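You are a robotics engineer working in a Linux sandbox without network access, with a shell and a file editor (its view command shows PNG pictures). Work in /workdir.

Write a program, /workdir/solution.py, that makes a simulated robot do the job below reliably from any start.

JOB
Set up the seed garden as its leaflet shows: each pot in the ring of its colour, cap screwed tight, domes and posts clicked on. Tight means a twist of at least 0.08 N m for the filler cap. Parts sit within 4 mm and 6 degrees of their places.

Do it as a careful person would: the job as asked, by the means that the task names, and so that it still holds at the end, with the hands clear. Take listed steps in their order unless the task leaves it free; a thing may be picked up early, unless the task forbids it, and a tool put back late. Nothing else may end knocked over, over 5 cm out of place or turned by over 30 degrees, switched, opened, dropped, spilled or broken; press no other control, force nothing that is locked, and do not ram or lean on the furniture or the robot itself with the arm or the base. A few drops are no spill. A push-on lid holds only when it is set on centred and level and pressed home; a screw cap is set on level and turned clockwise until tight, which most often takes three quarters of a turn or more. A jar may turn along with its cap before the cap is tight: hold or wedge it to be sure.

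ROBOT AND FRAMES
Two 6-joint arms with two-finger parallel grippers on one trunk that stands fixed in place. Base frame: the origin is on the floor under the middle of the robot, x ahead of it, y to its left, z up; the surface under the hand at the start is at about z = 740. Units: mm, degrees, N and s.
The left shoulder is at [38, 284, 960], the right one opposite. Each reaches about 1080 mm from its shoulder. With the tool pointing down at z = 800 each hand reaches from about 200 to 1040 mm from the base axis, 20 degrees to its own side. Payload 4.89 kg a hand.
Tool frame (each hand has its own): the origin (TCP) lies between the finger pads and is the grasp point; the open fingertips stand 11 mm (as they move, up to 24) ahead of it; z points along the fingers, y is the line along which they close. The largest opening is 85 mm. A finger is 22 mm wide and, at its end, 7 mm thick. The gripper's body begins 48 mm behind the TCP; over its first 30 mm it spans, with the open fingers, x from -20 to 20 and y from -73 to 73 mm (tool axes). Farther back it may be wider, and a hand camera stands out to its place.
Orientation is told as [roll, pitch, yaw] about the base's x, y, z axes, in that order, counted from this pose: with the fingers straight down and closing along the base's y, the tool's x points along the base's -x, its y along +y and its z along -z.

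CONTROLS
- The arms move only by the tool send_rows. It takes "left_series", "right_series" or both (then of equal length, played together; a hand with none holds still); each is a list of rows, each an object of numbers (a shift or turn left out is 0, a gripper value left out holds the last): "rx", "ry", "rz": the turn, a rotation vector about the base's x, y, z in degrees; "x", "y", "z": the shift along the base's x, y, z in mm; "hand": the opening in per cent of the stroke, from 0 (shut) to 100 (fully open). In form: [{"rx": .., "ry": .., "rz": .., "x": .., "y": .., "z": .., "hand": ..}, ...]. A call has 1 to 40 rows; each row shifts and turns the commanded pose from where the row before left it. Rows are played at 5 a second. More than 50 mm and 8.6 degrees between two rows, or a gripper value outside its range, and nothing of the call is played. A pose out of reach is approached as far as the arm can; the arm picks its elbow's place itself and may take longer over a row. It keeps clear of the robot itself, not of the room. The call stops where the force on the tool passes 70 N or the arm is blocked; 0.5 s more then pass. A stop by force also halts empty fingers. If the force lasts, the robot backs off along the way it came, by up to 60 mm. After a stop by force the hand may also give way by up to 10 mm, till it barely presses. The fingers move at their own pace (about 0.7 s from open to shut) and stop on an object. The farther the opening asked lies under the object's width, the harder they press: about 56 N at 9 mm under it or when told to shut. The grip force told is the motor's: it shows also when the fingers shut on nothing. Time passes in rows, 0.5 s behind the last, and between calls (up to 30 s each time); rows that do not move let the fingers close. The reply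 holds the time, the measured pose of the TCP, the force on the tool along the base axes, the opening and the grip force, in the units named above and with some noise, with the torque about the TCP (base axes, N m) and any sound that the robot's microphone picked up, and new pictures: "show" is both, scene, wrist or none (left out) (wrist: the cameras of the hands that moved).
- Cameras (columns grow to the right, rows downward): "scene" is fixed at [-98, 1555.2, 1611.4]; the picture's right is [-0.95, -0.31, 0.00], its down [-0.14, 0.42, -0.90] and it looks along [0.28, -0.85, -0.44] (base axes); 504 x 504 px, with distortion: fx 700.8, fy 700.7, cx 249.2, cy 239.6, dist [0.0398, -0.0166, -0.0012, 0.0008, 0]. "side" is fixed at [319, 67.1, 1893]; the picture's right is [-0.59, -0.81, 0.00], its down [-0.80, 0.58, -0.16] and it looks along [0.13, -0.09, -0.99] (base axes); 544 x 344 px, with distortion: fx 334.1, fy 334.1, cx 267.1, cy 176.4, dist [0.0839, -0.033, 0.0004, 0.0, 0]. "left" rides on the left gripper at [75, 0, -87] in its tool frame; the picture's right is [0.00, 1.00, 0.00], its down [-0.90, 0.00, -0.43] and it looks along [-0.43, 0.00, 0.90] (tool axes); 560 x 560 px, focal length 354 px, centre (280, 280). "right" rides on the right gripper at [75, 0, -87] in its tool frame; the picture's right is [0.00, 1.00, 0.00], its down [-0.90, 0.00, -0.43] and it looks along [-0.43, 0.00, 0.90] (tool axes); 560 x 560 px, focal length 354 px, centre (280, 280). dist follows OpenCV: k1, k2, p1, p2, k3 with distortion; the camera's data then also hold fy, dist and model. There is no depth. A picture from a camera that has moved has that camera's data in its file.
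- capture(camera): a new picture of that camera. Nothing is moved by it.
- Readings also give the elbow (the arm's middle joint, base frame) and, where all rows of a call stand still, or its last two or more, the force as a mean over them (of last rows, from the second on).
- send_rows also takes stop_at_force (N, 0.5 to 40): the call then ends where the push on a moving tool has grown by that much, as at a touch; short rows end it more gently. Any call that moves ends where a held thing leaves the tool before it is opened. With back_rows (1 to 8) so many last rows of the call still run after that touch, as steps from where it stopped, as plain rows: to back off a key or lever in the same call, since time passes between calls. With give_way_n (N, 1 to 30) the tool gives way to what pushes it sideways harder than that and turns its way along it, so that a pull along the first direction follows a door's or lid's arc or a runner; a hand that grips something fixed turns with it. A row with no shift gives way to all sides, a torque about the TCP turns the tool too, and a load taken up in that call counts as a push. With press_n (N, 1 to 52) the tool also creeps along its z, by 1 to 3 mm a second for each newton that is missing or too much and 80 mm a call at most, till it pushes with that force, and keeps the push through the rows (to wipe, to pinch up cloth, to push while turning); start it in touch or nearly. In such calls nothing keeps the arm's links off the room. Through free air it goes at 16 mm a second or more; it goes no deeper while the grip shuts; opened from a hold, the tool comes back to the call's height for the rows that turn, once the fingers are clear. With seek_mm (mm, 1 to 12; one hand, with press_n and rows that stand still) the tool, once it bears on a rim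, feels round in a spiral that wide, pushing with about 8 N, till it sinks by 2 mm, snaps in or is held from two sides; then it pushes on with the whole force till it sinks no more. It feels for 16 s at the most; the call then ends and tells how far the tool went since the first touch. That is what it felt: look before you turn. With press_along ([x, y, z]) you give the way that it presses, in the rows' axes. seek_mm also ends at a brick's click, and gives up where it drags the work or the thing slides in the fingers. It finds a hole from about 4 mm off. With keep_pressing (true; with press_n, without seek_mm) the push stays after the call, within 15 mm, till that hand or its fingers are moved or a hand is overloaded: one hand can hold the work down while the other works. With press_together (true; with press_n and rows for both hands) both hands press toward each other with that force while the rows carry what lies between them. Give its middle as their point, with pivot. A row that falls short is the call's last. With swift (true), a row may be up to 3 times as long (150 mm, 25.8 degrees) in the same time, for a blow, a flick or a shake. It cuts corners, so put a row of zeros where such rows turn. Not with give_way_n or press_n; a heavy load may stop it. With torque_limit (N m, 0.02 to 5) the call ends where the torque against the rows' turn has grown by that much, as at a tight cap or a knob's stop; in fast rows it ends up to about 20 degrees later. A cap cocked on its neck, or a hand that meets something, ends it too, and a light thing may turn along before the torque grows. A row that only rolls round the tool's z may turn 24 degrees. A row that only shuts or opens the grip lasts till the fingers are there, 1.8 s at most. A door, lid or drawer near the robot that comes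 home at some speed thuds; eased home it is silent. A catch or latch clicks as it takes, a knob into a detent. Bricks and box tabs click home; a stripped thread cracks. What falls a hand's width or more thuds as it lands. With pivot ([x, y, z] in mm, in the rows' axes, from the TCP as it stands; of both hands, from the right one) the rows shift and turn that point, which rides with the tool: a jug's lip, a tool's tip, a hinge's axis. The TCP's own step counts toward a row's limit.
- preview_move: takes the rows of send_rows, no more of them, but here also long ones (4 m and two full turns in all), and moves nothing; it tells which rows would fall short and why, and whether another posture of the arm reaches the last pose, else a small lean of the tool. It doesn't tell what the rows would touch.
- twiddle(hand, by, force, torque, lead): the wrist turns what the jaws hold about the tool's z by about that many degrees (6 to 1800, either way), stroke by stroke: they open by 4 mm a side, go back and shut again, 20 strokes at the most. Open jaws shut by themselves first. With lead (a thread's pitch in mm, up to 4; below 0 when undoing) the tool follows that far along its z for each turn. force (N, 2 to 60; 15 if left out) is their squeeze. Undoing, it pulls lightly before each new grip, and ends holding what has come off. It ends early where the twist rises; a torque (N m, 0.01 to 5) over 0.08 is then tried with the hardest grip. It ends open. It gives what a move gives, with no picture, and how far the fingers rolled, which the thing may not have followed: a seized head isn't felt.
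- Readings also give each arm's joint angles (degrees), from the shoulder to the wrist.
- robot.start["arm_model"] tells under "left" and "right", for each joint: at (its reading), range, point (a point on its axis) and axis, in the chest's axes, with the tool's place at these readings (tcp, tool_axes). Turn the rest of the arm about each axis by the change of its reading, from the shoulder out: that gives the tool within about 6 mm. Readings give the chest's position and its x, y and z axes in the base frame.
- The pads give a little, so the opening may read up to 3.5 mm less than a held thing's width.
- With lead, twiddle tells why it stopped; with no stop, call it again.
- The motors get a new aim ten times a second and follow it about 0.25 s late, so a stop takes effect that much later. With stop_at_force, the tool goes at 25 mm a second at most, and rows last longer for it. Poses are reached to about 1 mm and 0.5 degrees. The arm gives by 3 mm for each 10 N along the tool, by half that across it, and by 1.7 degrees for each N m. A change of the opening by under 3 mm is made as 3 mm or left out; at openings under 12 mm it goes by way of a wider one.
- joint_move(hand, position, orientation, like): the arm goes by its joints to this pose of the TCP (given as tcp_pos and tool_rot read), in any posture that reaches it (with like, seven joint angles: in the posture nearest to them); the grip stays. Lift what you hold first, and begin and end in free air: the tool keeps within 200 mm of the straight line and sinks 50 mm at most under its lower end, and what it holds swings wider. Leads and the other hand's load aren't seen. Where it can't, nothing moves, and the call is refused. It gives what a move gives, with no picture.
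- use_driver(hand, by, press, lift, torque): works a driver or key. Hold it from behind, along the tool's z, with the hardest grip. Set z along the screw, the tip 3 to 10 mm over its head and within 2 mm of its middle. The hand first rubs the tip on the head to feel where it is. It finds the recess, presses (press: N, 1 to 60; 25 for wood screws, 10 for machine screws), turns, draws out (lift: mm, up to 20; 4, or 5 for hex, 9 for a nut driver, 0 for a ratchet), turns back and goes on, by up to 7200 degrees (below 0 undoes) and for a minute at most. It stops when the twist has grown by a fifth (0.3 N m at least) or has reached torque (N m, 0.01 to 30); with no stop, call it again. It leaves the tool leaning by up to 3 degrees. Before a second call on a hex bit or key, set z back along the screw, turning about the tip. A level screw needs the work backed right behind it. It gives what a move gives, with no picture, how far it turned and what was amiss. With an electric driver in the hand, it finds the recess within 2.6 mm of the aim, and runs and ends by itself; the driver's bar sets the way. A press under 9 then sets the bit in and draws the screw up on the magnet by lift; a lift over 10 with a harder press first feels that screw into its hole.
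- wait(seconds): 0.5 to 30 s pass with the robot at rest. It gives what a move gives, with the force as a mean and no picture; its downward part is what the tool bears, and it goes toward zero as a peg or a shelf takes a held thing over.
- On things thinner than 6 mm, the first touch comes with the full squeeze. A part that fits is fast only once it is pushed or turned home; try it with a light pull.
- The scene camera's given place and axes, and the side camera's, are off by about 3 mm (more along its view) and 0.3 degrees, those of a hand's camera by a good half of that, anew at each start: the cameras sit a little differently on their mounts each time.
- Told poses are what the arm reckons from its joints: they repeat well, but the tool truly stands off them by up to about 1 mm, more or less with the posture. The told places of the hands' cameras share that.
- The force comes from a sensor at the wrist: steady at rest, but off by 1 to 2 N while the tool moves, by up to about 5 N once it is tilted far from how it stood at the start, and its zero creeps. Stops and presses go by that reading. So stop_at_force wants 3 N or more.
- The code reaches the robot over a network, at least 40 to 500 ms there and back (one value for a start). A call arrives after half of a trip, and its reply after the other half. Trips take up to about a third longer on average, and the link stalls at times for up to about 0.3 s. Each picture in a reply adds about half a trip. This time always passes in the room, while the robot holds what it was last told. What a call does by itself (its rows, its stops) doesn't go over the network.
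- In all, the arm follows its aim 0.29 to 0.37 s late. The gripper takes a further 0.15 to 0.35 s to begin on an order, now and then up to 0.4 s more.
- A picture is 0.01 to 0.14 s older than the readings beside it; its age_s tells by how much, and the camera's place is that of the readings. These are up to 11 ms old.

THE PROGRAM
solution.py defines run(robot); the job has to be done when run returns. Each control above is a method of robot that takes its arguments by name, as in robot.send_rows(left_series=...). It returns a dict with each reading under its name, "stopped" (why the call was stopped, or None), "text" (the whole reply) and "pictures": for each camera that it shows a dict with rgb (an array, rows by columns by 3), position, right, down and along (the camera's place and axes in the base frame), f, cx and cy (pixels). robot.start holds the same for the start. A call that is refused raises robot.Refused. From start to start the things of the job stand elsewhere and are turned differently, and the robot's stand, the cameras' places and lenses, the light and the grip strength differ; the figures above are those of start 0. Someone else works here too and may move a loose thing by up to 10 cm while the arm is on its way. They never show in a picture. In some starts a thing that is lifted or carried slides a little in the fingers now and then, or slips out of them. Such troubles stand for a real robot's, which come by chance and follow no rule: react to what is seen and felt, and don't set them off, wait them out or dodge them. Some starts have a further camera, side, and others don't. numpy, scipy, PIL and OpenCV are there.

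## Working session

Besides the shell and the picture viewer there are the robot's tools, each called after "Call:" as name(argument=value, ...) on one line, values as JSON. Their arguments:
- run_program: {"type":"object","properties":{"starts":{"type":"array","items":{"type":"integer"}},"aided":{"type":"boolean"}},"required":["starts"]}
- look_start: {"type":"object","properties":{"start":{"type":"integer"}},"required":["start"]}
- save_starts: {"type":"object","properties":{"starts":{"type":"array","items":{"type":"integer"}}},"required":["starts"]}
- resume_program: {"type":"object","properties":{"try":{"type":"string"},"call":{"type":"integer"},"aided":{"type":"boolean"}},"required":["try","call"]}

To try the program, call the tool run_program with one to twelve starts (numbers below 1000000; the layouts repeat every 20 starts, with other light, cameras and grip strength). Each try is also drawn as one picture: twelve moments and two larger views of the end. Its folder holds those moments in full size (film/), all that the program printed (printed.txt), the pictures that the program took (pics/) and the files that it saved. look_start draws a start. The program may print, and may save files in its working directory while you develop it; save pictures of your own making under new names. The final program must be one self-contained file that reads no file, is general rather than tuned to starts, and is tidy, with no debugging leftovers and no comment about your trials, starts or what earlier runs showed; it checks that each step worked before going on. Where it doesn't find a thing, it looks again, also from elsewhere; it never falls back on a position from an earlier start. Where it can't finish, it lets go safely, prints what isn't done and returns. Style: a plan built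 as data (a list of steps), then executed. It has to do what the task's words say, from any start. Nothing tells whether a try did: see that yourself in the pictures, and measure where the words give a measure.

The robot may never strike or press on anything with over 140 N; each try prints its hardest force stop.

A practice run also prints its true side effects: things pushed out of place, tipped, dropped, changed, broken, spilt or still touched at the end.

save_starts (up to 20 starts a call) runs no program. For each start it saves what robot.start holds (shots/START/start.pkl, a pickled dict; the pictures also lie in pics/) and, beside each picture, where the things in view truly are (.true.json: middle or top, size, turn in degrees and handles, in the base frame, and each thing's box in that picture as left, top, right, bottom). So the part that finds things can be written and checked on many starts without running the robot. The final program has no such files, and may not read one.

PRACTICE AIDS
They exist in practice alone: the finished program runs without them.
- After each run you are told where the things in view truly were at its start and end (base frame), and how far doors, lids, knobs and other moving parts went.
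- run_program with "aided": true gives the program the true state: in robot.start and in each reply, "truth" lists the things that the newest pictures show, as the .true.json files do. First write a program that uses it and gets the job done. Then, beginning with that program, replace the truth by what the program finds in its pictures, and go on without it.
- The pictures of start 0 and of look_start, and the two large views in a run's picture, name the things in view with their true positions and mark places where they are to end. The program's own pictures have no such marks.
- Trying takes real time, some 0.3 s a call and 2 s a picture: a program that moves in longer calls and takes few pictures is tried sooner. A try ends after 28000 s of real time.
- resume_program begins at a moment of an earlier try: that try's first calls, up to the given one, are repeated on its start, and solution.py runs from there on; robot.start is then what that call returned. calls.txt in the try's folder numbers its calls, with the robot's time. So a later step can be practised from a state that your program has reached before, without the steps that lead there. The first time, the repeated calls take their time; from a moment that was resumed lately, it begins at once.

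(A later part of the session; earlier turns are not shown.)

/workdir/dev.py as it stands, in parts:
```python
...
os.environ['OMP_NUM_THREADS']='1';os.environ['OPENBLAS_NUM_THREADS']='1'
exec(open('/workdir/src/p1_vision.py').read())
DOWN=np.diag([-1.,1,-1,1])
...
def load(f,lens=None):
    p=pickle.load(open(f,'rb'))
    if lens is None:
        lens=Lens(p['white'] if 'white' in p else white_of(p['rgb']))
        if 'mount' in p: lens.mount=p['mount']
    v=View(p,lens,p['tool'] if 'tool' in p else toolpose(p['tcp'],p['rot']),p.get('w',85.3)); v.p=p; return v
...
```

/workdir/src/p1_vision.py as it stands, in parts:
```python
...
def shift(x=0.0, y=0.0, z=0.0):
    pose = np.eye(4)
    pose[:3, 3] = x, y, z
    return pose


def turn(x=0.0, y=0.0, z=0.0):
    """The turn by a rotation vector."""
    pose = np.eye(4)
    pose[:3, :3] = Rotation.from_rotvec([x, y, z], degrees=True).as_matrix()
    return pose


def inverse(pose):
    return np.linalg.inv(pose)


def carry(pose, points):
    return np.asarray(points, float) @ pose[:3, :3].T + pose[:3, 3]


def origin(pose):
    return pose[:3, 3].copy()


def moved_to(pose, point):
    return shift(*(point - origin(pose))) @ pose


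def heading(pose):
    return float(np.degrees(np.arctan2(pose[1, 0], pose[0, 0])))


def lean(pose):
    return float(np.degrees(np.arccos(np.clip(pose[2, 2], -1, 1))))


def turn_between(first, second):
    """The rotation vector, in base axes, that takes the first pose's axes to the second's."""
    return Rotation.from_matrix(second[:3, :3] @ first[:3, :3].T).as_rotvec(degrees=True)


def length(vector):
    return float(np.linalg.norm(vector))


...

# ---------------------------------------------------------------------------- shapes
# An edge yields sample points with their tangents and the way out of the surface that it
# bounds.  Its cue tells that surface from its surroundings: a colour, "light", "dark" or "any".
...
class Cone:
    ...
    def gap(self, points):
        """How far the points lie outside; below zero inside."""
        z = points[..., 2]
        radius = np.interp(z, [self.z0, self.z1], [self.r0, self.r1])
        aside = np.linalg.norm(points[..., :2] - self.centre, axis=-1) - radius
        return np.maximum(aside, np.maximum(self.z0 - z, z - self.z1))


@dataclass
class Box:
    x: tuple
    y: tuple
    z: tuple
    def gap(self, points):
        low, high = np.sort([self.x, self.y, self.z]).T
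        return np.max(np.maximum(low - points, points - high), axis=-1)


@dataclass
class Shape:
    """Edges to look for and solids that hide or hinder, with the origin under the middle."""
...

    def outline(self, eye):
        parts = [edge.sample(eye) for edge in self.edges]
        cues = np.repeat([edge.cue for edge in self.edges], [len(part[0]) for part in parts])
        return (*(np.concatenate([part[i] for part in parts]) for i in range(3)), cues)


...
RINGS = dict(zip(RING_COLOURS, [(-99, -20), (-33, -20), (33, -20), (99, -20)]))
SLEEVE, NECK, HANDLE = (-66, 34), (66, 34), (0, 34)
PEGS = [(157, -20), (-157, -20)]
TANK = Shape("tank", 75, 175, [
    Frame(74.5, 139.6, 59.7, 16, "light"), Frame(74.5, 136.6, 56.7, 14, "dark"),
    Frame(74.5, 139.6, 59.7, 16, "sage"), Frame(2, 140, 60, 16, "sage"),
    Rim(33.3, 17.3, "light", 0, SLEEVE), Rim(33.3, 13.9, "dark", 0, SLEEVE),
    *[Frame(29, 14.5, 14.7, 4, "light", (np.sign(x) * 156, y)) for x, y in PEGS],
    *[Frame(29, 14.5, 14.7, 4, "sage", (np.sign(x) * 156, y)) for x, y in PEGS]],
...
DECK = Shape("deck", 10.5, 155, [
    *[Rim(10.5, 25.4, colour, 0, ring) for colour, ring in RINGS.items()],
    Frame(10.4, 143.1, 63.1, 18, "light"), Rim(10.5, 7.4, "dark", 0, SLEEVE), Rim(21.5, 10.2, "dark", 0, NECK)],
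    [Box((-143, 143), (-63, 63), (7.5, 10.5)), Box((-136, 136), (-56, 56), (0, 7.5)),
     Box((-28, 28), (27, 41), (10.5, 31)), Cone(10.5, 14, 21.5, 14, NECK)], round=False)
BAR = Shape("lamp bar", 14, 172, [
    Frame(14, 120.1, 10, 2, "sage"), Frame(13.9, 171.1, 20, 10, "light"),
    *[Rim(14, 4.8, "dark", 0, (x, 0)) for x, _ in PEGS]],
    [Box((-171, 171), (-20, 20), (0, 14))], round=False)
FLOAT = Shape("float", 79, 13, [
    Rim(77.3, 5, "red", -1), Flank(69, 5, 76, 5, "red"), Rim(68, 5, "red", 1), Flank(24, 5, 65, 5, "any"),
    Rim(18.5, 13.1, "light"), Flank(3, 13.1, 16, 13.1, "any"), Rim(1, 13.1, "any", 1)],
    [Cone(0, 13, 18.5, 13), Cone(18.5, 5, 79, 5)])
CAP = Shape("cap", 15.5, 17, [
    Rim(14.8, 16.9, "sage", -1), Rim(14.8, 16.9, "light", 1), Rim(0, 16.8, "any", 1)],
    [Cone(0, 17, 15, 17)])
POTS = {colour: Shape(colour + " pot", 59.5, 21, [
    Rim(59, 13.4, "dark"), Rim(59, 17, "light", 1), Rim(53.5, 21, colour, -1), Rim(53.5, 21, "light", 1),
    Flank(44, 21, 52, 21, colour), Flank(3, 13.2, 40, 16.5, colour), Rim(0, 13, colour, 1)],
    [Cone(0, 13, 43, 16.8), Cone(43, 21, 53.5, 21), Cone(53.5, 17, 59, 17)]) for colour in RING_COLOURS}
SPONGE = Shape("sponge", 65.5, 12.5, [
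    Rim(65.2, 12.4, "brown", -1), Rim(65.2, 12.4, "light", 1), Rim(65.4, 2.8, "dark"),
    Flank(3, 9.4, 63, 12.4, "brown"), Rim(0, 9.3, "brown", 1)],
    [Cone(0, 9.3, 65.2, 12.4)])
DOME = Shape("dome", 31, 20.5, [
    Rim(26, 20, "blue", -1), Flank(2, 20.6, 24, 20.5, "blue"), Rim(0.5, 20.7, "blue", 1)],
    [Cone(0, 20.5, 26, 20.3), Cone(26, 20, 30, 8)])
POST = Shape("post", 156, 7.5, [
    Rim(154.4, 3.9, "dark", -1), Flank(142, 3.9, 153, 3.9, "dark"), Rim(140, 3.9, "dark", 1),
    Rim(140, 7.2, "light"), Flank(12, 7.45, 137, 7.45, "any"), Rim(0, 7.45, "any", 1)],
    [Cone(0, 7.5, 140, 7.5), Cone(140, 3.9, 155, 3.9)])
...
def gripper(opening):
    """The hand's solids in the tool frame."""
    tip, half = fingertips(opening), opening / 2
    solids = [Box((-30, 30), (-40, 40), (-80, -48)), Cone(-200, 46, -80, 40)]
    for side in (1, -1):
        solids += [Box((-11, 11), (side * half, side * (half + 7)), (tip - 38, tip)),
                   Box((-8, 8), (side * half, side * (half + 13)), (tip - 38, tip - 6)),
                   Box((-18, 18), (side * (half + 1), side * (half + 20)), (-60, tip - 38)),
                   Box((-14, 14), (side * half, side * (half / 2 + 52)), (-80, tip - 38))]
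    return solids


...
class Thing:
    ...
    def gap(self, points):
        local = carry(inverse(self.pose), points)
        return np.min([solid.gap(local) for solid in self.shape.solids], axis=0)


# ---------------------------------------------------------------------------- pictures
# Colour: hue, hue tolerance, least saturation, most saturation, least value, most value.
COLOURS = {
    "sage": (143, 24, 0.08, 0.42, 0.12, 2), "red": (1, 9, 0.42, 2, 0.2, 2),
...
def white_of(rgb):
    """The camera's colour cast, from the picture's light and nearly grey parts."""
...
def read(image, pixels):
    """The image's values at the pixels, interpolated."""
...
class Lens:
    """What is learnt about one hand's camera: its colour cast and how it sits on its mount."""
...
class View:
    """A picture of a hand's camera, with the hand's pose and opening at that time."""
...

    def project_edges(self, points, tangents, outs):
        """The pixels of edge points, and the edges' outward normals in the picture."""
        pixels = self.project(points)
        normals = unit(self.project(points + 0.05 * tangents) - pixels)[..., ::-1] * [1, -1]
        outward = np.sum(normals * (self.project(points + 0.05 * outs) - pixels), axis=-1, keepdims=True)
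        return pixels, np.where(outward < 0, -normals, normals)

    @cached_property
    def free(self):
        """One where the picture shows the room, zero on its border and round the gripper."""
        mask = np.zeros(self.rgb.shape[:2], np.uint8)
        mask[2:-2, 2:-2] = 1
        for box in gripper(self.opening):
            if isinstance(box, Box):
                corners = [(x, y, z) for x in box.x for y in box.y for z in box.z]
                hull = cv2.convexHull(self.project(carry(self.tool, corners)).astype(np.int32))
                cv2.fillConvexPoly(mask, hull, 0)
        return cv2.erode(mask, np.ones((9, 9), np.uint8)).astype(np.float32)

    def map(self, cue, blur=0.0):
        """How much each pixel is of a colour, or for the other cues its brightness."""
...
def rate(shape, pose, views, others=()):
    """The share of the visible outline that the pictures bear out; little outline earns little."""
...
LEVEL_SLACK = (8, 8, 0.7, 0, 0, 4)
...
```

```bash
cd /workdir && python3 - <<'E'
s=open('src/p1_vision.py').read()
s=s.replace('''        return np.maximum(aside, np.maximum(self.z0 - z, z - self.z1))
''','''        return np.maximum(aside, np.maximum(self.z0 - z, z - self.z1))

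    def points(self):
        z, angle = np.meshgrid(spread(self.z0, self.z1), np.radians(np.arange(0, 360, 15)))
        radius = np.interp(z, [self.z0, self.z1], [self.r0, self.r1])
        return np.stack([radius * np.cos(angle), radius * np.sin(angle), z], -1).reshape(-1, 3) + [*self.centre, 0]
''')
s=s.replace('''        return np.max(np.maximum(low - points, points - high), axis=-1)
''','''        return np.max(np.maximum(low - points, points - high), axis=-1)

    def points(self):
        return np.stack(np.meshgrid(spread(*self.x), spread(*self.y), spread(*self.z)), -1).reshape(-1, 3)
''')
s=s.replace('''# ---------------------------------------------------------------------------- shapes
''','''def spread(first, last):
    return np.linspace(first, last, int(abs(last - first) / 8) + 2)


# ---------------------------------------------------------------------------- shapes
''')
s=s.replace('''    def outline(self, eye):
''','''    @cached_property
    def points(self):
        return np.concatenate([solid.points() for solid in self.solids])

    def outline(self, eye):
''')
s=s.replace('''    solids = [Box((-30, 30), (-40, 40), (-80, -48)), Cone(-200, 46, -80, 40)]''','''    solids = [Box((-20, 20), (-40, 40), (-80, -48)), Cone(-300, 52, -70, 40), Cone(-300, 28, -64, 24, (72, 0))]''')
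s=s.replace('''        return np.min([solid.gap(local) for solid in self.shape.solids], axis=0)
''','''        return np.min([solid.gap(local) for solid in self.shape.solids], axis=0)

    @property
    def points(self):
        return carry(self.pose, self.shape.points)
''')
open('src/p1_vision.py','w').write(s)
E
cat > src/p2_arm.py <<'E'


# ---------------------------------------------------------------------------- arms

DOWN = turn(y=180)
STILL = [{"x": 0.0}]
STROKE = 85.3
YAW_LIMIT = 140


class Mishap(Exception):
    """Something went otherwise than planned, so that the step has to be taken up afresh."""


def pointing(yaw, pitch=0.0):
    return turn(z=yaw) @ turn(y=pitch) @ DOWN


def yaw_of(tool):
    """The tool's turn about the vertical, apart from its lean."""
    *_, z, w = Rotation.from_matrix((tool @ DOWN)[:3, :3]).as_quat()
    return float((np.degrees(2 * np.arctan2(z, w)) + 180) % 360 - 180)


def above(pose, height):
    return shift(z=height) @ pose


class Arm:
    """One arm: its readings, the pose that it was last told, its camera and what it holds."""

    def __init__(self, robot, side):
        self.robot, self.side = robot, side
        self.lens, self.calibrated = None, False
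        self.load, self.in_hand = None, None
        self.note(robot.start)
        self.aim = self.tool
        self.camera = inverse(self.tool) @ shift(*robot.start["pictures"][side]["position"])

    def note(self, reply):
        side = self.side
        self.tool = shift(*reply[f"{side}_tcp_pos"])
        self.tool[:3, :3] = Rotation.from_euler("xyz", reply[f"{side}_tool_rot"], degrees=True).as_matrix()
        self.tool = self.tool @ DOWN
        self.opening = reply[f"{side}_grip_width"]
        self.force = np.array(reply.get(f"{side}_mean force", reply[f"{side}_force"]))
        self.torque = np.array(reply[f"{side}_wrist_torque"])
        if self.load:
            self.load.pose = self.tool @ self.in_hand
        return reply

    def play(self, rows, **options):
        """Plays the rows; tells why they were stopped, or None."""
        for first in range(0, len(rows), 40):
            reply = self.note(self.robot.send_rows(**{f"{self.side}_series": rows[first:first + 40]}, **options))
            if reply["stopped"] or "press_n" in options:
                self.aim = self.tool
                return reply["stopped"]
        return None

    def rows_to(self, goal, pace):
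        """Rows of pace mm at most that lead straight to the goal, turning the way that the wrist allows."""
        swing = yaw_of(goal) - yaw_of(self.aim)
        if abs(swing) > 150:
            halfway = moved_to(turn(z=swing / 2) @ self.aim, (origin(self.aim) + origin(goal)) / 2)
            return self.rows_to(halfway, pace) + self.rows_to(goal, pace)
        way, spin = origin(goal) - origin(self.aim), turn_between(self.aim, goal)
        count = int(max(length(way) / pace, length(spin) / 8)) + 1
        self.aim = goal
        return count * [dict(zip(("x", "y", "z", "rx", "ry", "rz"), (np.r_[way, spin] / count).tolist()))]

    def move(self, *goals, pace=40):
        """Goes through free air by way of the goals."""
        rows = [row for goal in goals for row in self.rows_to(goal, pace) + 2 * STILL]
        stopped = self.play(rows)
        if stopped:
            raise Mishap(f"the {self.side} arm was stopped: {stopped}")
        if length(origin(self.tool) - origin(self.aim)) > 2.5 or length(turn_between(self.tool, self.aim)) > 1.5:
            self.aim = self.tool
            raise Mishap(f"the {self.side} arm fell short of its goal")

    def feel(self, goal, force=5, pace=2):
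        """Goes slowly to the goal, or till it touches something; tells how much of the way is left."""
        self.play(self.rows_to(goal, pace) + STILL, stop_at_force=force)
        return length(origin(goal) - origin(self.tool))

    def press(self, force, rows=5, **options):
        return self.play(rows * STILL, press_n=force, **options)

    def set_opening(self, opening):
        self.play([{"hand": float(np.clip(100 * opening / STROKE, 0, 100))}] + 2 * STILL)

    def look(self):
        picture = self.robot.capture(camera=self.side)["pictures"][self.side]
        self.lens = self.lens or Lens(white_of(picture["rgb"]))
        return View(picture, self.lens, self.tool, self.opening)

    def viewpoint(self, target, distance, yaw=0.0, pitch=0.0, angle=11.0):
        """The pose from which the camera has the target at that distance, angle off the tool's z."""
        attitude = pointing(yaw, pitch)
        ahead = origin(self.camera) + carry(turn(y=-angle), [0, 0, distance])
        return moved_to(attitude, target - carry(attitude, ahead))
E
cat > src/p3_job.py <<'E'


# ---------------------------------------------------------------------------- the parts on the table

@dataclass(eq=False)
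class Kind:
    """How parts of one shape are told and held."""
    shape: Shape
    sure: float                 # the least score at which a find is believed
    grip: tuple = (0, 0, 0)     # the TCP in the part's frame
    width: float = 0            # between the pads
    squeeze: float = 9          # how far under that width the jaws are driven
    twins: tuple = tuple(range(0, 360, 15))   # the turns that leave the part as it was


KINDS = {
    "tank": Kind(TANK, 0.72, twins=(0,)),
    "deck": Kind(DECK, 0.7, (*HANDLE, 37.5), 14, twins=(0,)),
    "lamp bar": Kind(BAR, 0.8, (-32, 0, 23.5), 40, twins=(0, 180)),
    "float": Kind(FLOAT, 0.55, (0, 0, 72), 10),
    "cap": Kind(CAP, 0.6, (0, 0, 25.5), 34),
    "post": Kind(POST, 0.55, (0, 0, 112), 15),
    "sponge": Kind(SPONGE, 0.5, (0, 0, 76), 24.5, 4),
    "dome": Kind(DOME, 0.4, (0, 0, 26), 41, 4),
    **{shape.name: Kind(shape, 0.55, (0, 0, 66.5), 42, 5) for shape in POTS.values()}}


class Part(Thing):
    def __init__(self, kind, found):
        super().__init__(kind.shape, found.pose, found.score)
        self.kind, self.name, self.fitted = kind, kind.shape.name, False


TABLE_HEIGHT = 750


class Bench:
    """The two arms and what is known of the parts."""

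    def __init__(self, robot):
        self.robot = robot
        self.arms = {side: Arm(robot, side) for side in ("left", "right")}
        self.parts, self.level, self.working = [], TABLE_HEIGHT, None

    def named(self, name):
        return [part for part in self.parts if part.name == name]

    def others(self, *parts):
        return [part for part in self.parts if part not in parts]

    @property
    def tank(self):
        return self.named("tank")[0]

    # ---- getting about

    def take_arm(self, side):
        """Gives that arm the table, with the other out of its way."""
        for arm in self.arms.values():
            if arm.side != side and self.working is not self.arms[side]:
                self.park(arm)
        self.working = self.arms[side]
        return self.working

    def park(self, arm):
        self.travel(arm, moved_to(pointing(0), [400, 520 if arm.side == "left" else -520, self.level + 330]))

    def safe_height(self, arm, goal):
        """The TCP's height at which hand and load pass over all that stands near the way to the goal."""
        way = np.linspace(origin(arm.tool), origin(goal), 20)[:, :2]
        hang, reach = 25, 130
        if arm.load:
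            offsets = arm.load.points - origin(arm.tool)
            hang, reach = max(hang, -offsets[:, 2].min()), max(reach, 40 + np.hypot(*offsets[:, :2].T).max())
        tops = [part.points[:, 2].max() for part in self.others(arm.load)
                if np.hypot(*(way - origin(part.pose)[:2]).T).min() < reach + part.shape.radius]
        return max(tops, default=self.level + 80) + hang + 20

    def travel(self, arm, goal):
        """Up, across and down."""
        start = arm.aim
        height = max(self.safe_height(arm, goal), min(start[2, 3], goal[2, 3]))
        corners = [above(pose, height - pose[2, 3]) for pose in (start, goal) if pose[2, 3] < height - 1]
        arm.move(*corners, goal)

    def look_at(self, arm, target, distance, yaw=0.0, pitch=0.0):
        pose = arm.viewpoint(target, distance, yaw, pitch)
        while pose[2, 3] < self.safe_height(arm, pose) - 1:
            distance += 10
            pose = arm.viewpoint(target, distance, yaw, pitch)
        self.travel(arm, pose)
        return arm.look()

    def clearance(self, tool, opening, part):
        """The least gap between the hand and the parts other than this one."""
        points = carry(inverse(tool), np.concatenate([other.points for other in self.others(part)]))
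        points = points[np.hypot(*points[:, :2].T) < 130]
        return min(solid.gap(points).min(initial=50) for solid in gripper(opening))

    def roomiest(self, tools, opening, part, yaw):
        """Of these poses of the hand the one with most room, and with room enough the nearest to yaw."""
        tools = [tool for tool in tools if abs(yaw_of(tool)) <= YAW_LIMIT]
        if not tools:
            raise Mishap(f"the wrist cannot turn to the {part.name}")
        return max(tools, key=lambda tool: min(self.clearance(tool, opening, part), 14)
                   - 0.01 * abs(yaw_of(tool) - yaw))

    # ---- finding

    def survey(self, wanted):
        """Finds the tank, and round about it as many of each part as are wanted."""
        arm = self.take_arm("left")
        for x, y, pitch in [(520, 100, 8), (700, 100, -5), (520, -150, 8), (520, 350, 8), (350, 100, 8)]:
            view = self.look_at(arm, np.array([x, y, self.level]), 470, 0, pitch)
            self.collect("tank", 1, view, np.array([x + 40, y, self.level]), 220)
            if self.parts:
                break
        else:
            raise Mishap("the tank is nowhere to be seen")
        for along, across in [(-270, -55), (0, -55), (300, -55), (-300, -160), (300, -160), (-300, 50),
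                              (300, 50), (0, -190), (-450, -55), (450, -55), (-150, -55), (150, -55)]:
            missing = [name for name in wanted if len(self.named(name)) < wanted[name]]
            if not missing:
                return
            target = origin(self.tank.pose) + [across, -along, 0]
            arm = self.take_arm("left" if along <= 0 else "right")
            view = self.look_at(arm, target, 420, 0, 8)
            for name in missing:
                self.collect(name, wanted[name], view, target, 170)
        missing = [name for name in wanted if len(self.named(name)) < wanted[name]]
        if missing:
            raise Mishap(f"not to be seen: {', '.join(missing)}")

    def candidates(self, kind, view, centre, half, others, attitude=np.eye(4)):
        """The believable finds of a kind that stand clear of the other parts."""
        turns = (0,) if kind.shape.round else np.arange(0, 360 / len(kind.twins), 5)
        others = list(others)
        for found in search(kind.shape, view, centre, half, others, attitude, turns, most=8):
            core = carry(found.pose, [0, 0, 0.8 * kind.shape.height])
            if found.score >= kind.sure and all(other.gap(core) > 4 for other in others):
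                others.append(found)
                yield found

    def collect(self, name, count, view, centre, half):
        for found in self.candidates(KINDS[name], view, centre, half, self.parts):
            if len(self.named(name)) < count:
                self.parts.append(Part(KINDS[name], found))

    def calibrate(self, arm):
        """Learns how the camera sits on the hand, from the deck seen from four sides."""
        deck = self.named("deck")[0]
        self.locate(arm, deck)
        views, middle = [], carry(deck.pose, [0, -10, 10])
        for distance, yaw, pitch in [(300, 90, 0), (280, 0, 15), (300, -90, -20), (300, -135, 0)]:
            views.append(self.look_at(arm, middle, distance, yaw, pitch))
        found = fit(DECK, deck.pose, views, (8, 8, 8, 0.5, 0.5, 3), self.others(deck),
                    reaches=(8, 6, 4, 3, 2, 2), mount_slack=(3, 3, 3, 0.5, 0.5, 0.5))
        if min(rate(DECK, found.pose, [view], self.others(deck)) for view in views) < 0.7:
            arm.lens.mount = np.eye(4)
            raise Mishap("the pictures of the deck don't agree")
        self.settle(deck, found.pose)
        arm.calibrated = True

    def settle(self, part, pose):
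        """Notes the part's pose; what is built together goes along with tank and deck."""
        change = pose @ inverse(part.pose)
        if part is self.tank or (part.fitted and part.name == "deck"):
            for other in self.others(part):
                if other.fitted or other is self.tank:
                    other.pose = change @ other.pose
        part.pose = pose

    def follow(self, part, views):
        """Measures the part near its known place; tells whether it is there."""
        found = fit(part.shape, part.pose, views, LEVEL_SLACK, self.others(part))
        if found.score >= part.kind.sure:
            self.settle(part, found.pose)
        return found.score >= part.kind.sure

    def locate(self, arm, part, yaw=0.0):
        """Looks at the part from above, and for it all round if it is gone; gives the picture that shows it."""
        distance = 190 + part.shape.height / 2 if part.shape.round else 330
        middle = carry(part.pose, [0, 0, part.shape.height / 2])
        view = self.look_at(arm, middle, distance, yaw)
        if self.follow(part, [view]):
            return view
        raise Mishap(f"the {part.name} is not to be seen")

    # ---- handling

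    def fetch(self, arm, part):
        """Takes the part from where it stands and lifts it."""
        kind = part.kind
        opening = min(kind.width + 22, STROKE)

        def grasp(yaw):
            return self.roomiest([part.pose @ turn(z=twin) @ shift(*kind.grip) @ DOWN for twin in kind.twins],
                                 opening, part, yaw)

        far = self.locate(arm, part, yaw_of(grasp(0)))
        hover = above(grasp(yaw_of(arm.tool)), max(part.shape.height - kind.grip[2], 0) + 50)
        self.travel(arm, hover)
        if not self.follow(part, [far, near := arm.look()]) or rate(part.shape, part.pose, [near], self.others(part)) < 0.8 * kind.sure:
            raise Mishap(f"the {part.name} has been moved")
        tool = grasp(yaw_of(arm.tool))
        arm.set_opening(opening)
        arm.move(moved_to(tool, [*origin(tool)[:2], hover[2, 3] - 15]))
        if arm.feel(tool, 6, 5) > 2:
            raise Mishap(f"the fingers met something on their way to the {part.name}")
        arm.set_opening(kind.width - kind.squeeze)
        if abs(arm.opening - kind.width + 1.5) > 4:
            raise Mishap(f"the fingers did not close on the {part.name}")
        arm.in_hand = inverse(arm.tool) @ part.pose
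        arm.load = part
        arm.move(above(arm.aim, 30), pace=8)

    def measure_load(self, arm, view):
        """Measures how the load sits in the fingers."""
        part = arm.load
        found = fit(part.shape, part.pose, [view], (2, 0.7, 1, 0.5, 1.5, 0 if part.shape.round else 0.5),
                    frame=arm.tool)
        arm.in_hand, part.pose = inverse(arm.tool) @ found.pose, found.pose

    def release(self, arm, room=12):
        part, arm.load = arm.load, None
        arm.set_opening(part.kind.width + room)
        arm.move(above(arm.aim, 45), pace=10)


# ---------------------------------------------------------------------------- the steps

def set_in(bench, arm, step, goal):
    arm.move(above(goal, step.depth + 5), pace=20)
    if arm.feel(above(goal, -step.over)) > step.over + 2.5:
        arm.press(10, seek_mm=4)
    bench.release(arm)


def click_on(bench, arm, step, goal):
    arm.move(above(goal, step.depth + 5), pace=20)
    arm.feel(above(goal, -step.over))
    arm.press(50, seek_mm=3)
    bench.release(arm)


def screw_on(bench, arm, step, goal):
    arm.move(above(goal, step.depth + 5), pace=20)
    arm.feel(above(goal, -step.over))
    part, arm.load = arm.load, None
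    arm.note(bench.robot.twiddle(hand=arm.side, by=720, force=20, torque=0.15, lead=3))
    arm.aim = arm.tool
    arm.load = part
    bench.release(arm, 8)


@dataclass
class Step:
    part: str
    base: str
    seat: tuple      # the part's origin in the frame of its base
    depth: float     # how far it goes in
    join: callable
    over: float = 2


POT_ORDER = ("orange", "yellow", "purple", "green")
PLAN = [
    Step("float", "tank", (*SLEEVE, 20), 14, set_in, 20),
    Step("deck", "tank", (0, 0, 67.5), 38, set_in),
    Step("cap", "deck", (*NECK, 10.5), 12, screw_on),
    *[Step(f"{colour} pot", "deck", (*RINGS[colour], -32.5), 43, set_in) for colour in POT_ORDER],
    *[Step("sponge", f"{colour} pot", (0, 0, 3), 57, set_in) for colour in POT_ORDER],
    *[Step("dome", f"{colour} pot", (0, 0, 53.5), 16, click_on) for colour in POT_ORDER],
    *[Step("post", "tank", (*peg, 29.5), 14, click_on) for peg in PEGS],
    Step("lamp bar", "tank", (0, -20, 169.5), 16, set_in)]


def carry_out(bench, step):
    part = next(part for part in bench.named(step.part) if not part.fitted)
    base = bench.named(step.base)[0]
    arm = bench.take_arm("left" if part.pose[1, 3] > bench.tank.pose[1, 3] - 110 else "right")
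    if not arm.calibrated:
        bench.calibrate(arm)
    if not part.shape.round:
        bench.locate(arm, base)
    bench.fetch(arm, part)

    def goal():
        seat = base.pose @ shift(*step.seat)
        return bench.roomiest([seat @ turn(z=twin) @ inverse(arm.in_hand) for twin in part.kind.twins],
                              part.kind.width + 12, part, yaw_of(arm.tool))

    if part.shape.round:
        view = bench.look_at(arm, carry(base.pose, step.seat) + [0, 0, step.depth], 200, yaw_of(goal()))
        bench.follow(base, [view])
        bench.measure_load(arm, view)
    bench.travel(arm, above(goal(), step.depth + 30))
    bench.measure_load(arm, arm.look())
    step.join(bench, arm, step, goal())
    part.fitted = True
    view = bench.look_at(arm, carry(part.pose, [0, 0, part.shape.height]), 200, yaw_of(arm.tool))
    fit(part.shape, part.pose, [view], (3, 3, 3, 1, 1, 1), bench.others(part))


def run(robot):
    bench = Bench(robot)
    names = [step.part for step in PLAN]
    bench.survey({name: names.count(name) for name in KINDS if name in names})
    for step in PLAN:
        carry_out(bench, step)
    for arm in bench.arms.values():
        bench.park(arm)
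E
cat > src/hooks.py <<'E'


# ============================================================ DEV HOOKS (not in the final program)
import pickle as _pk, time as _tm, base64 as _b64, traceback as _tb, re as _re
_LOG = open("log.txt", "w"); _S = {"n": 0, "views": [], "fits": [], "depth": 0, "t0": _tm.time(), "truth": {}, "step": -1}
def _log(*a): print(*a, file=_LOG, flush=True)
def _f(v, d=1): return "[" + " ".join(f"{x:.{d}f}" for x in v) + "]"
def _p(T): return f"{_f(origin(T))} h{heading(T):.1f} l{lean(T):.1f}"
_KNOWN = _re.compile(r"^(time_s|left_|right_|chest|picture)")
class _Robot:
    def __init__(s, r): s.r = r; s.start = r.start; s.Refused = r.Refused
    def __getattr__(s, name):
        fn = getattr(s.r, name)
        def call(**k):
            try: r = fn(**k)
            except Exception as e: _log("   !!", name, repr(e)[:300]); raise
            _S["n"] += 1
            for t in r.get("truth", []) or []: _S["truth"].setdefault(t["name"], []); 
            if r.get("truth"): _S["last_truth"] = r["truth"]
            if name == "capture": return r
            side = k.get("hand") or ("left" if "left_series" in k else "right" if "right_series" in k else _S.get("side", "left")); _S["side"] = side
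            rows = k.get(side + "_series", []); opts = {a: b for a, b in k.items() if "series" not in a and a != "hand"}
            if side + "_tcp_pos" not in r: _log(f"  #{_S['n']} {name} {r['text'][:300]}"); return r
            extra = " | ".join(l for l in r["text"].split("\n") if l.strip() and not _KNOWN.match(l))
            hand = [round(x["hand"] * .853, 1) for x in rows if "hand" in x][:1]
            _log(f"  #{_S['n']} t{r['time_s']:.0f} {side[0]} {name if name != 'send_rows' else len(rows)} {opts or ''}{hand or ''} -> {_f(r[side+'_tcp_pos'])} {_f(r[side+'_tool_rot'])} "
                 f"F{_f(r.get(side+'_mean force', r[side+'_force']))} T{_f(r[side+'_wrist_torque'],3)} w{r[side+'_grip_width']} g{r[side+'_grasp_force']} {extra}")
            return r
        return call
_look0 = Arm.look
def _look(self):
    v = _look0(self); v.n = _S["n"]; v.side = self.side
    _S["views"].append(dict(n=v.n, side=self.side, told=v.told, tool=v.tool, w=v.opening, white=v.lens.white, mount=v.lens.mount, f=v.focal, mid=v.middle,
        parts=[(p.name, p.pose.copy(), p.fitted) for p in _S["bench"].parts], load=_S["bench"].parts.index(self.load) if self.load in _S["bench"].parts else None, truth=_S.get("last_truth"), step=_S["step"]))
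    _log(f"  #{v.n} look {self.side}")
    return v
Arm.look = _look
_fit0, _search0 = fit, search
def fit(shape, pose, views, slack, others=(), *a, **k):
    t = _fit0(shape, pose, views, slack, others, *a, **k)
    if not _S["depth"]:
        ns = [v.n for v in views]; d = origin(t.pose) - origin(pose)
        if k.get("frame") is not None: d = d @ k["frame"][:3, :3]
        _log(f"     fit {shape.name} {ns} {t.score:.2f} {_p(t.pose)} d{_f(d,2)} r{_f(turn_between(pose,t.pose))}" + (" mount " + _f(origin(views[0].lens.mount),2) + _f(turn_between(np.eye(4), views[0].lens.mount),2) if k.get("mount_slack") else ""))
        _S["fits"].append((ns, shape.name, t.pose, t.score, views[0].lens.mount))
    return t
def search(shape, view, *a, **k):
    _S["depth"] += 1; t0 = _tm.time()
    try: f = _search0(shape, view, *a, **k)
    finally: _S["depth"] -= 1
    _log(f"     search {shape.name} #{view.n} {_tm.time()-t0:.1f}s " + "; ".join(f"{t.score:.2f} {_f(origin(t.pose),0)}" for t in f[:5]))
    for t in f[:4]:
        if t.score > 0.4: _S["fits"].append(([view.n], shape.name, t.pose, t.score, view.lens.mount))
    return f
_M0 = Mishap.__init__
def _mi(self, *a): _M0(self, *a); _log("  MISHAP", *a)
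Mishap.__init__ = _mi
def _dump(b):
    return dict(parts=[{k: v for k, v in vars(p).items() if k not in ("shape", "kind")} for p in b.parts], level=b.level, working=b.working and b.working.side,
        arms={s: dict(aim=a.aim, lens=a.lens and (a.lens.white, a.lens.mount), calibrated=a.calibrated, camera=a.camera) for s, a in b.arms.items()}, n=_S["n"])
_co0, _B0, _sv0, _run0 = carry_out, Bench.__init__, Bench.survey, run
def _Bi(self, robot):
    if _RESUME:
        robot.start = dict(robot.start); robot.start["pictures"] = {s: {"position": [0, 0, 0]} for s in ("left", "right")}
    _B0(self, robot); _S["bench"] = self
Bench.__init__ = _Bi
def _sv(self, *a):
    if not _RESUME or _S.get("resumed"): return _sv0(self, *a)
    st = _pk.loads(_b64.b64decode(_RESUME)); _S["n"] = st["n"]; _S["first"] = st["step"]; _S["resumed"] = True
    for d in st["parts"]:
        p = Part(KINDS[d["name"]], Thing(None, d["pose"])); vars(p).update(d); self.parts.append(p)
    self.level = st["level"]; self.working = self.arms.get(st["working"])
    for s, d in st["arms"].items():
        a = self.arms[s]; a.aim, a.calibrated, a.camera = d["aim"], d["calibrated"], d["camera"]; a.lens = d["lens"] and Lens(*d["lens"])
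Bench.survey = _sv
class _Stop(BaseException): pass
def carry_out(bench, step):
    i = next(i for i, s in enumerate(PLAN) if s is step)
    if i < _S.get("first", 0): return
    if i != _S["step"]:
        bench.robot.wait(seconds=0.5) if _SNAP else None
        _S["step"] = i; _pk.dump(dict(_dump(bench), step=i), open(f"state{i}.pkl", "wb"))
    if i > _LAST: raise _Stop
    _log(f"== step {i} {step.part} -> {step.base}  (call {_S['n']}, real {_tm.time()-_S['t0']:.0f}s)")
    return _co0(bench, step)
def run(robot):
    try: _run0(_Robot(robot))
    except _Stop: pass
    except Exception: _log(_tb.format_exc()); print(_tb.format_exc()[-600:])
    finally:
        _log(f"== end real {_tm.time()-_S['t0']:.0f}s"); _pk.dump({k: _S[k] for k in ("views", "fits")}, open("views.pkl", "wb"))
E
cat > build.py <<'E'
"""build.py final | dev [last=N] [resume=runs/X:step]"""
import sys,base64,pickle,glob
src=''.join(open(f).read() for f in sorted(glob.glob('/workdir/src/p[0-9]_*.py')))
o=dict(a.split('=') for a in sys.argv[2:])
if sys.argv[1]!='final':
    res=''
    if 'resume' in o:
        d,i=o['resume'].split(':'); b=open(f'{d}/state{i}.pkl','rb').read(); res=base64.b64encode(b).decode(); print('resume at call',pickle.loads(b)['n'])
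    src+=f"\n_RESUME={res!r}\n_LAST={o.get('last',99)}\n_SNAP={o.get('snap',1)}\n"+open('/workdir/src/hooks.py').read()
    if 'extra' in o: src+=open(o['extra']).read()
open('/workdir/solution.py','w').write(src); compile(src,'s','exec')
E
python3 build.py dev last=2
```

```text
(no output)
```

Call:
run_program(starts=[0], aided=true)

```text
start 0: the program ran to its end; ended at 122 s after 40 calls; force stops 0; side effects: none; picture: runs/007_start0/film.png
truly, at the start (base frame, mm): garden tank middle [525.0, 91.0, 787.0], turned -90.0 degrees; level float middle [581.0, 319.0, 790.0], turned -90.0 degrees; grow deck middle [466.0, 436.0, 765.0], turned 0.0 degrees; green net pot middle [501.0, -144.0, 780.0], turned -90.0 degrees; seed sponge middle [349.0, -213.0, 783.0], turned -90.0 degrees; purple net pot middle [349.0, -143.0, 780.0], turned -90.0 degrees; seed sponge middle [425.0, -213.0, 783.0], turned -90.0 degrees; yellow net pot middle [577.0, -144.0, 780.0], turned -90.0 degrees; seed sponge middle [501.0, -214.0, 783.0], turned -90.0 degrees; orange net pot middle [425.0, -143.0, 780.0], turned -90.0 degrees; seed sponge middle [577.0, -214.0, 783.0], turned -90.0 degrees; lamp bar middle [375.0, 92.0, 757.0], turned -90.0 degrees; filler cap middle [361.0, 320.0, 758.0], turned -90.0 degrees; sprouting dome middle [349.0, -283.0, 765.0], turned -90.0 degrees; sprouting dome middle [425.0, -283.0, 765.0], turned -90.0 degrees; sprouting dome middle [501.0, -284.0, 765.0], turned -90.0 degrees
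truly, at the end (base frame, mm): garden tank middle [525.0, 91.0, 787.0], turned -90.0 degrees; level float middle [560.0, 156.0, 812.0], turned -41.0 degrees; grow deck middle [466.0, 436.0, 765.0], turned 0.0 degrees; green net pot middle [501.0, -144.0, 780.0], turned -90.0 degrees; seed sponge middle [349.0, -213.0, 783.0], turned -90.0 degrees; purple net pot middle [349.0, -143.0, 780.0], turned -90.0 degrees; seed sponge middle [425.0, -213.0, 783.0], turned -90.0 degrees; yellow net pot middle [577.0, -144.0, 780.0], turned -90.0 degrees; seed sponge middle [501.0, -214.0, 783.0], turned -90.0 degrees; orange net pot middle [425.0, -143.0, 780.0], turned -90.0 degrees; seed sponge middle [577.0, -214.0, 783.0], turned -90.0 degrees; lamp bar middle [375.0, 92.0, 757.0], turned -90.0 degrees; filler cap middle [361.0, 320.0, 758.0], turned -90.0 degrees; sprouting dome middle [349.0, -283.0, 765.0], turned -90.0 degrees; sprouting dome middle [425.0, -283.0, 765.0], turned -90.0 degrees; sprouting dome middle [501.0, -284.0, 765.0], turned -90.0 degrees
   ~~~~~~~~~^^^^^^^^^^^^^
  File "solution.py", line 1033, in carry_out
    return _co0(bench, step)
  File "solution.py", line 931, in carry_out
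    step.join(bench, arm, step, goal())
    ~~~~~~~~~^^^^^^^^^^^^^^^^^^^^^^^^^^
  File "solution.py", line 868, in set_in
    bench.release(arm)
    ~~~~~~~~~~~~~^^^^^
  File "solution.py", line 859, in release
    arm.move(above(arm.aim, 45), pace=10)
    ~~~~~~~~^^^^^^^^^^^^^^^^^^^^^^^^^^^^^
  File "solution.py", line 610, in move
    raise Mishap(f"the {self.side} arm fell short of its goal")
<run_path>.Mishap: the left arm fell short of its goal
```

```bash
cd /workdir && cut -c1-420 runs/007_start0/log.txt | grep -v '^ *File\|~~~' ; ls runs/007_start0/pics | head -20
```

```text
  #1 t3 r 10  -> [399.9 -519.8 1079.8] [0.2 0.0 0.1] F[-0.5 -0.0 -0.1] T[-0.060 0.020 -0.010] w85.3 g0.2 right joints allow a turn about the tool's z of: [210.0, -130.0]
  #2 t5 l 7  -> [558.3 99.2 1121.7] [0.0 8.2 0.1] F[-0.3 -0.1 0.3] T[0.010 0.020 0.010] w85.3 g0.0 left joints allow a turn about the tool's z of: [190.0, -150.0]
  #3 look left
     search tank #3 17.8s 0.88 [523 90 752]; 0.68 [523 90 752]; 0.39 [523 16 751]; 0.38 [523 28 751]; 0.33 [524 189 751]
  #4 t26 l 9  -> [509.8 358.9 1073.2] [-0.1 8.2 0.1] F[-0.0 0.3 0.1] T[0.070 -0.010 0.010] w85.3 g0.1 left joints allow a turn about the tool's z of: [160.0, -180.0]
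  #5 look left
     search deck #5 4.7s 1.00 [465 435 752]; 1.00 [465 435 752]; 0.33 [466 437 752]; 0.29 [465 435 752]; 0.22 [463 414 752]
     search lamp bar #5 1.5s 0.55 [372 178 752]; 0.48 [373 211 752]; 0.36 [373 239 752]; 0.19 [466 392 752]; 0.19 [466 392 752]
     search float #5 0.1s 0.92 [579 317 752]; 0.23 [534 297 752]; 0.19 [606 300 752]
     search cap #5 0.2s 0.78 [359 319 752]; 0.37 [566 215 752]; 0.33 [376 245 752]; 0.32 [479 208 752]; 0.24 [538 295 752]
     search post #5 0.6s 0.90 [429 319 752]; 0.86 [504 318 752]; 0.42 [436 375 752]; 0.38 [558 377 752]; 0.37 [486 375 752]
     search sponge #5 0.0s 
     search dome #5 0.4s 0.08 [597 350 752]; 0.08 [540 328 752]; 0.06 [526 337 752]; 0.06 [595 259 752]; 0.05 [546 344 752]
     search green pot #5 0.4s 0.35 [373 412 752]; 0.21 [433 407 752]; 0.20 [572 207 752]; 0.13 [436 370 752]; 0.13 [374 376 752]
     search purple pot #5 0.3s 0.44 [432 411 752]; 0.21 [490 408 752]; 0.17 [375 411 752]; 0.14 [451 441 752]; 0.13 [435 370 752]
     search yellow pot #5 0.3s 0.38 [493 410 752]; 0.22 [510 378 752]; 0.20 [549 406 752]; 0.16 [528 454 752]; 0.16 [480 439 752]
     search orange pot #5 0.4s 0.32 [553 409 752]; 0.22 [523 454 752]; 0.18 [490 408 752]; 0.16 [571 379 752]; 0.14 [555 416 752]
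  #6 t37 l 9  -> [509.7 88.4 1073.6] [0.0 8.2 0.1] F[0.3 -0.5 0.1] T[0.000 0.030 0.000] w85.3 g0.0 left joints allow a turn about the tool's z of: [190.0, -150.0]
  #7 look left
     search lamp bar #7 1.8s 1.00 [373 91 752]; 0.68 [373 109 752]; 0.53 [373 168 752]; 0.50 [372 13 752]; 0.47 [374 210 752]
     search sponge #7 0.2s 0.10 [386 -61 752]; 0.08 [363 -56 752]; 0.05 [434 -91 752]; 0.04 [477 -53 752]
     search dome #7 0.3s 0.07 [596 171 752]; 0.05 [483 270 752]; 0.03 [554 257 752]; 0.02 [633 216 752]; 0.02 [624 254 752]
     search green pot #7 0.5s 0.32 [550 152 752]; 0.16 [592 199 752]; 0.15 [481 219 752]; 0.14 [589 184 752]; 0.09 [521 247 752]
     search purple pot #7 0.0s 
     search yellow pot #7 0.1s 0.11 [561 -67 752]; 0.08 [587 -63 752]
     search orange pot #7 0.2s 0.11 [471 -67 752]; 0.07 [397 -88 752]; 0.06 [408 -88 752]
  #8 t44 l 14  -> [400.2 519.7 1079.1] [-0.2 0.1 0.0] F[0.0 0.3 -0.1] T[0.070 0.050 0.000] w85.3 g0.0 left joints allow a turn about the tool's z of: [130.0, -210.0]
  #9 t47 r 11  -> [507.7 -209.3 1073.7] [0.2 7.9 0.2] F[0.2 0.9 0.1] T[-0.080 0.000 0.000] w85.3 g0.0 right joints allow a turn about the tool's z of: [160.0, -180.0]
  #10 look right
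     search sponge #10 0.4s 0.89 [424 -215 752]; 0.85 [498 -215 752]; 0.78 [348 -214 752]; 0.78 [574 -215 752]; 0.23 [338 -158 752]
     search dome #10 0.3s 0.95 [348 -284 752]; 0.93 [499 -284 752]; 0.92 [574 -284 752]; 0.80 [423 -284 752]; 0.16 [421 -273 752]
     search green pot #10 0.3s 0.71 [499 -145 752]; 0.21 [501 -69 752]; 0.21 [569 -146 752]; 0.17 [483 -169 752]; 0.16 [493 -69 752]
     search purple pot #10 0.4s 0.84 [348 -145 752]; 0.16 [320 -153 752]; 0.15 [411 -150 752]; 0.15 [297 -73 752]; 0.12 [382 -74 752]
     search yellow pot #10 0.5s 0.86 [574 -146 752]; 0.60 [499 -145 752]; 0.20 [483 -170 752]; 0.12 [621 -184 752]; 0.12 [621 -131 752]
     search orange pot #10 0.5s 0.93 [424 -145 752]; 0.55 [348 -145 752]; 0.54 [574 -146 752]; 0.26 [424 -216 752]; 0.22 [589 -216 752]
  #11 t51 r wait {'seconds': 0.5} -> [507.6 -209.4 1073.8] [0.2 7.9 0.1] F[0.1 0.4 0.0] T[-0.060 -0.020 -0.010] w85.3 g0.1 
== step 0 float -> tank  (call 11, real 72s)
  #12 t54 r 11  -> [399.6 -520.7 1079.7] [-0.1 -0.1 0.1] F[-0.5 -0.4 -0.0] T[-0.040 0.010 -0.030] w85.3 g0.1 right joints allow a turn about the tool's z of: [210.0, -130.0]
  #13 t56 l 6  -> [478.4 433.5 992.9] [0.0 -0.2 0.0] F[0.8 -0.3 -0.1] T[-0.020 0.020 -0.010] w85.3 g0.0 left joints allow a turn about the tool's z of: [150.0, -190.0]
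  #14 look left
     fit deck [14] 1.00 [464.4 435.6 752.4] h-0.5 l0.0 d[-0.34 0.39 0.54] r[0.0 0.0 -0.0]
  #15 t60 l 14  -> [465.3 444.3 969.3] [-0.1 -0.1 89.9] F[0.6 -0.0 -0.2] T[0.020 0.080 0.020] w85.3 g0.1 left joints allow a turn about the tool's z of: [240.0, -100.0]
  #16 look left
  #17 t64 l 14  -> [536.7 424.7 957.1] [0.0 14.7 0.1] F[0.7 -0.1 -0.1] T[0.020 0.130 0.000] w85.3 g0.0 left joints allow a turn about the tool's z of: [160.0, -190.0]
  #18 look left
  #19 t68 l 14  -> [462.3 478.3 963.1] [-0.2 -20.0 -89.7] F[0.7 0.5 -0.8] T[-0.060 0.060 0.000] w85.3 g0.0 left joints allow a turn about the tool's z of: [40.0, -300.0]
  #20 look left
  #21 t71 l 9  -> [449.6 412.7 969.4] [-0.2 0.0 -134.6] F[0.3 -0.1 0.3] T[0.020 0.040 0.010] w85.3 g0.0 left joints allow a turn about the tool's z of: [20.0, -320.0]
  #22 look left
     fit deck [16, 18, 20, 22] 1.00 [465.4 436.9 750.9] h-0.8 l0.1 d[1.00 1.32 -1.44] r[-0.0 -0.0 -0.3] mount [0.07 0.83 1.98][0.12 0.12 0.39]
  #23 t75 l 14  -> [597.1 296.7 958.8] [0.0 0.0 -44.9] F[0.1 -0.2 -0.3] T[0.020 -0.050 0.010] w85.3 g0.1 left joints allow a turn about the tool's z of: [130.0, -220.0]
  #24 look left
     fit float [24] 0.98 [579.7 319.7 751.7] h0.0 l0.0 d[0.61 2.49 0.04] r[0.0 0.0 0.0]
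  #25 t78 l 7  -> [579.2 319.2 880.8] [0.0 0.0 -45.0] F[0.5 0.0 -0.6] T[-0.010 0.060 -0.010] w85.3 g0.0 left joints allow a turn about the tool's z of: [120.0, -220.0]
  #26 look left
     fit float [24, 26] 0.93 [579.4 319.5 751.7] h0.0 l0.0 d[-0.34 -0.29 0.01] r[0.0 0.0 0.0]
  #27 t80 l 3 [32.0] -> [579.2 319.2 880.9] [0.0 0.0 -45.0] F[0.4 0.0 -0.4] T[0.000 0.090 -0.010] w31.5 g0.1 left joints allow a turn about the tool's z of: [120.0, -220.0]
  #28 t82 l 3  -> [579.1 319.3 866.2] [0.0 0.0 -45.0] F[0.5 -0.1 -0.2] T[0.000 0.060 0.000] w31.5 g0.0 left joints allow a turn about the tool's z of: [120.0, -220.0]
  #29 t85 l 10 {'stop_at_force': 6} -> [579.6 319.5 824.0] [0.0 0.0 -45.0] F[0.1 0.2 0.1] T[-0.020 0.010 0.010] w31.5 g0.1 left joints allow a turn about the tool's z of: [120.0, -220.0]
  #30 t87 l 3 [1.0] -> [579.6 319.5 824.0] [0.0 0.0 -45.0] F[0.2 0.1 0.3] T[-0.010 0.010 0.010] w9.7 g56.0 left joints allow a turn about the tool's z of: [120.0, -220.0]
  #31 t89 l 6  -> [578.9 319.5 853.4] [0.0 0.0 -45.0] F[-0.3 -0.0 -0.2] T[0.020 -0.050 -0.010] w9.7 g55.8 left joints allow a turn about the tool's z of: [120.0, -220.0]
  #32 t92 l 14  -> [574.9 153.8 1002.6] [0.0 -0.1 -0.6] F[0.1 -0.4 -0.2] T[0.000 -0.030 0.000] w9.7 g55.8 left joints allow a turn about the tool's z of: [180.0, -160.0]
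  #33 look left
     fit tank [33] 0.90 [523.0 92.0 750.8] h-90.8 l0.0 d[-0.13 1.97 -0.92] r[0.0 0.0 -0.3]
     fit float [33] 0.68 [575.0 154.4 930.2] h44.4 l0.4 d[-0.07 0.79 0.12] r[0.3 -0.2 0.0]
  #34 t95 l 8  -> [557.5 156.6 887.0] [-0.2 0.4 -0.6] F[0.4 -0.2 -0.4] T[-0.010 0.020 0.010] w9.7 g55.5 left joints allow a turn about the tool's z of: [180.0, -160.0]
  #35 look left
     fit float [35] 0.90 [557.0 156.7 814.9] h44.4 l0.3 d[-0.02 -0.24 -0.23] r[-0.1 0.1 0.0]
  #36 t97 l 4  -> [557.5 156.6 861.7] [-0.2 0.4 -0.6] F[0.8 0.1 -0.4] T[-0.030 0.110 0.000] w9.7 g55.5 left joints allow a turn about the tool's z of: [180.0, -160.0]
  #37 t100 l 21 {'stop_at_force': 5} -> [558.0 157.3 845.9] [-0.2 0.3 -0.6] F[0.3 -0.3 0.4] T[0.020 0.070 0.000] w9.7 g56.6 left joints allow a turn about the tool's z of: [180.0, -160.0] | stopped in row 11 (left hand): the force on the tool changed by as much as was asked; the commanded pose now lies on the row's line, as far along as the tool got
  #38 t117 l 5 {'press_n': 10, 'seek_mm': 4} -> [559.5 157.2 845.2] [-0.6 -0.1 1.7] F[-0.4 0.3 7.6] T[0.260 0.280 0.040] w9.7 g55.9 left joints allow a turn about the tool's z of: [190.0, -160.0] | the left tool went since the first touch: [1.7, 0.1, -0.6]
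  #39 t120 l 3 [22.0] -> [559.1 156.9 845.1] [-0.4 -0.3 1.7] F[-0.3 -0.2 -0.0] T[0.050 -0.040 0.000] w22.5 g0.0 left joints allow a turn about the tool's z of: [190.0, -160.0]
  #40 t122 l 7  -> [561.0 155.3 887.2] [-0.9 -0.6 1.7] F[0.2 -0.1 -0.1] T[0.000 0.020 -0.020] w22.5 g0.1 left joints allow a turn about the tool's z of: [190.0, -160.0]
  MISHAP the left arm fell short of its goal
Traceback (most recent call last):
<run_path>.Mishap: the left arm fell short of its goal

== end real 171s
000_left.json
000_left.png
000_right.json
000_right.png
000_scene.json
000_scene.png
000_side.json
000_side.png
003_left.json
003_left.png
007_left.json
007_left.png
010_left.json
010_left.png
014_right.json
014_right.png
019_left.json
019_left.png
022_left.json
022_left.png
```

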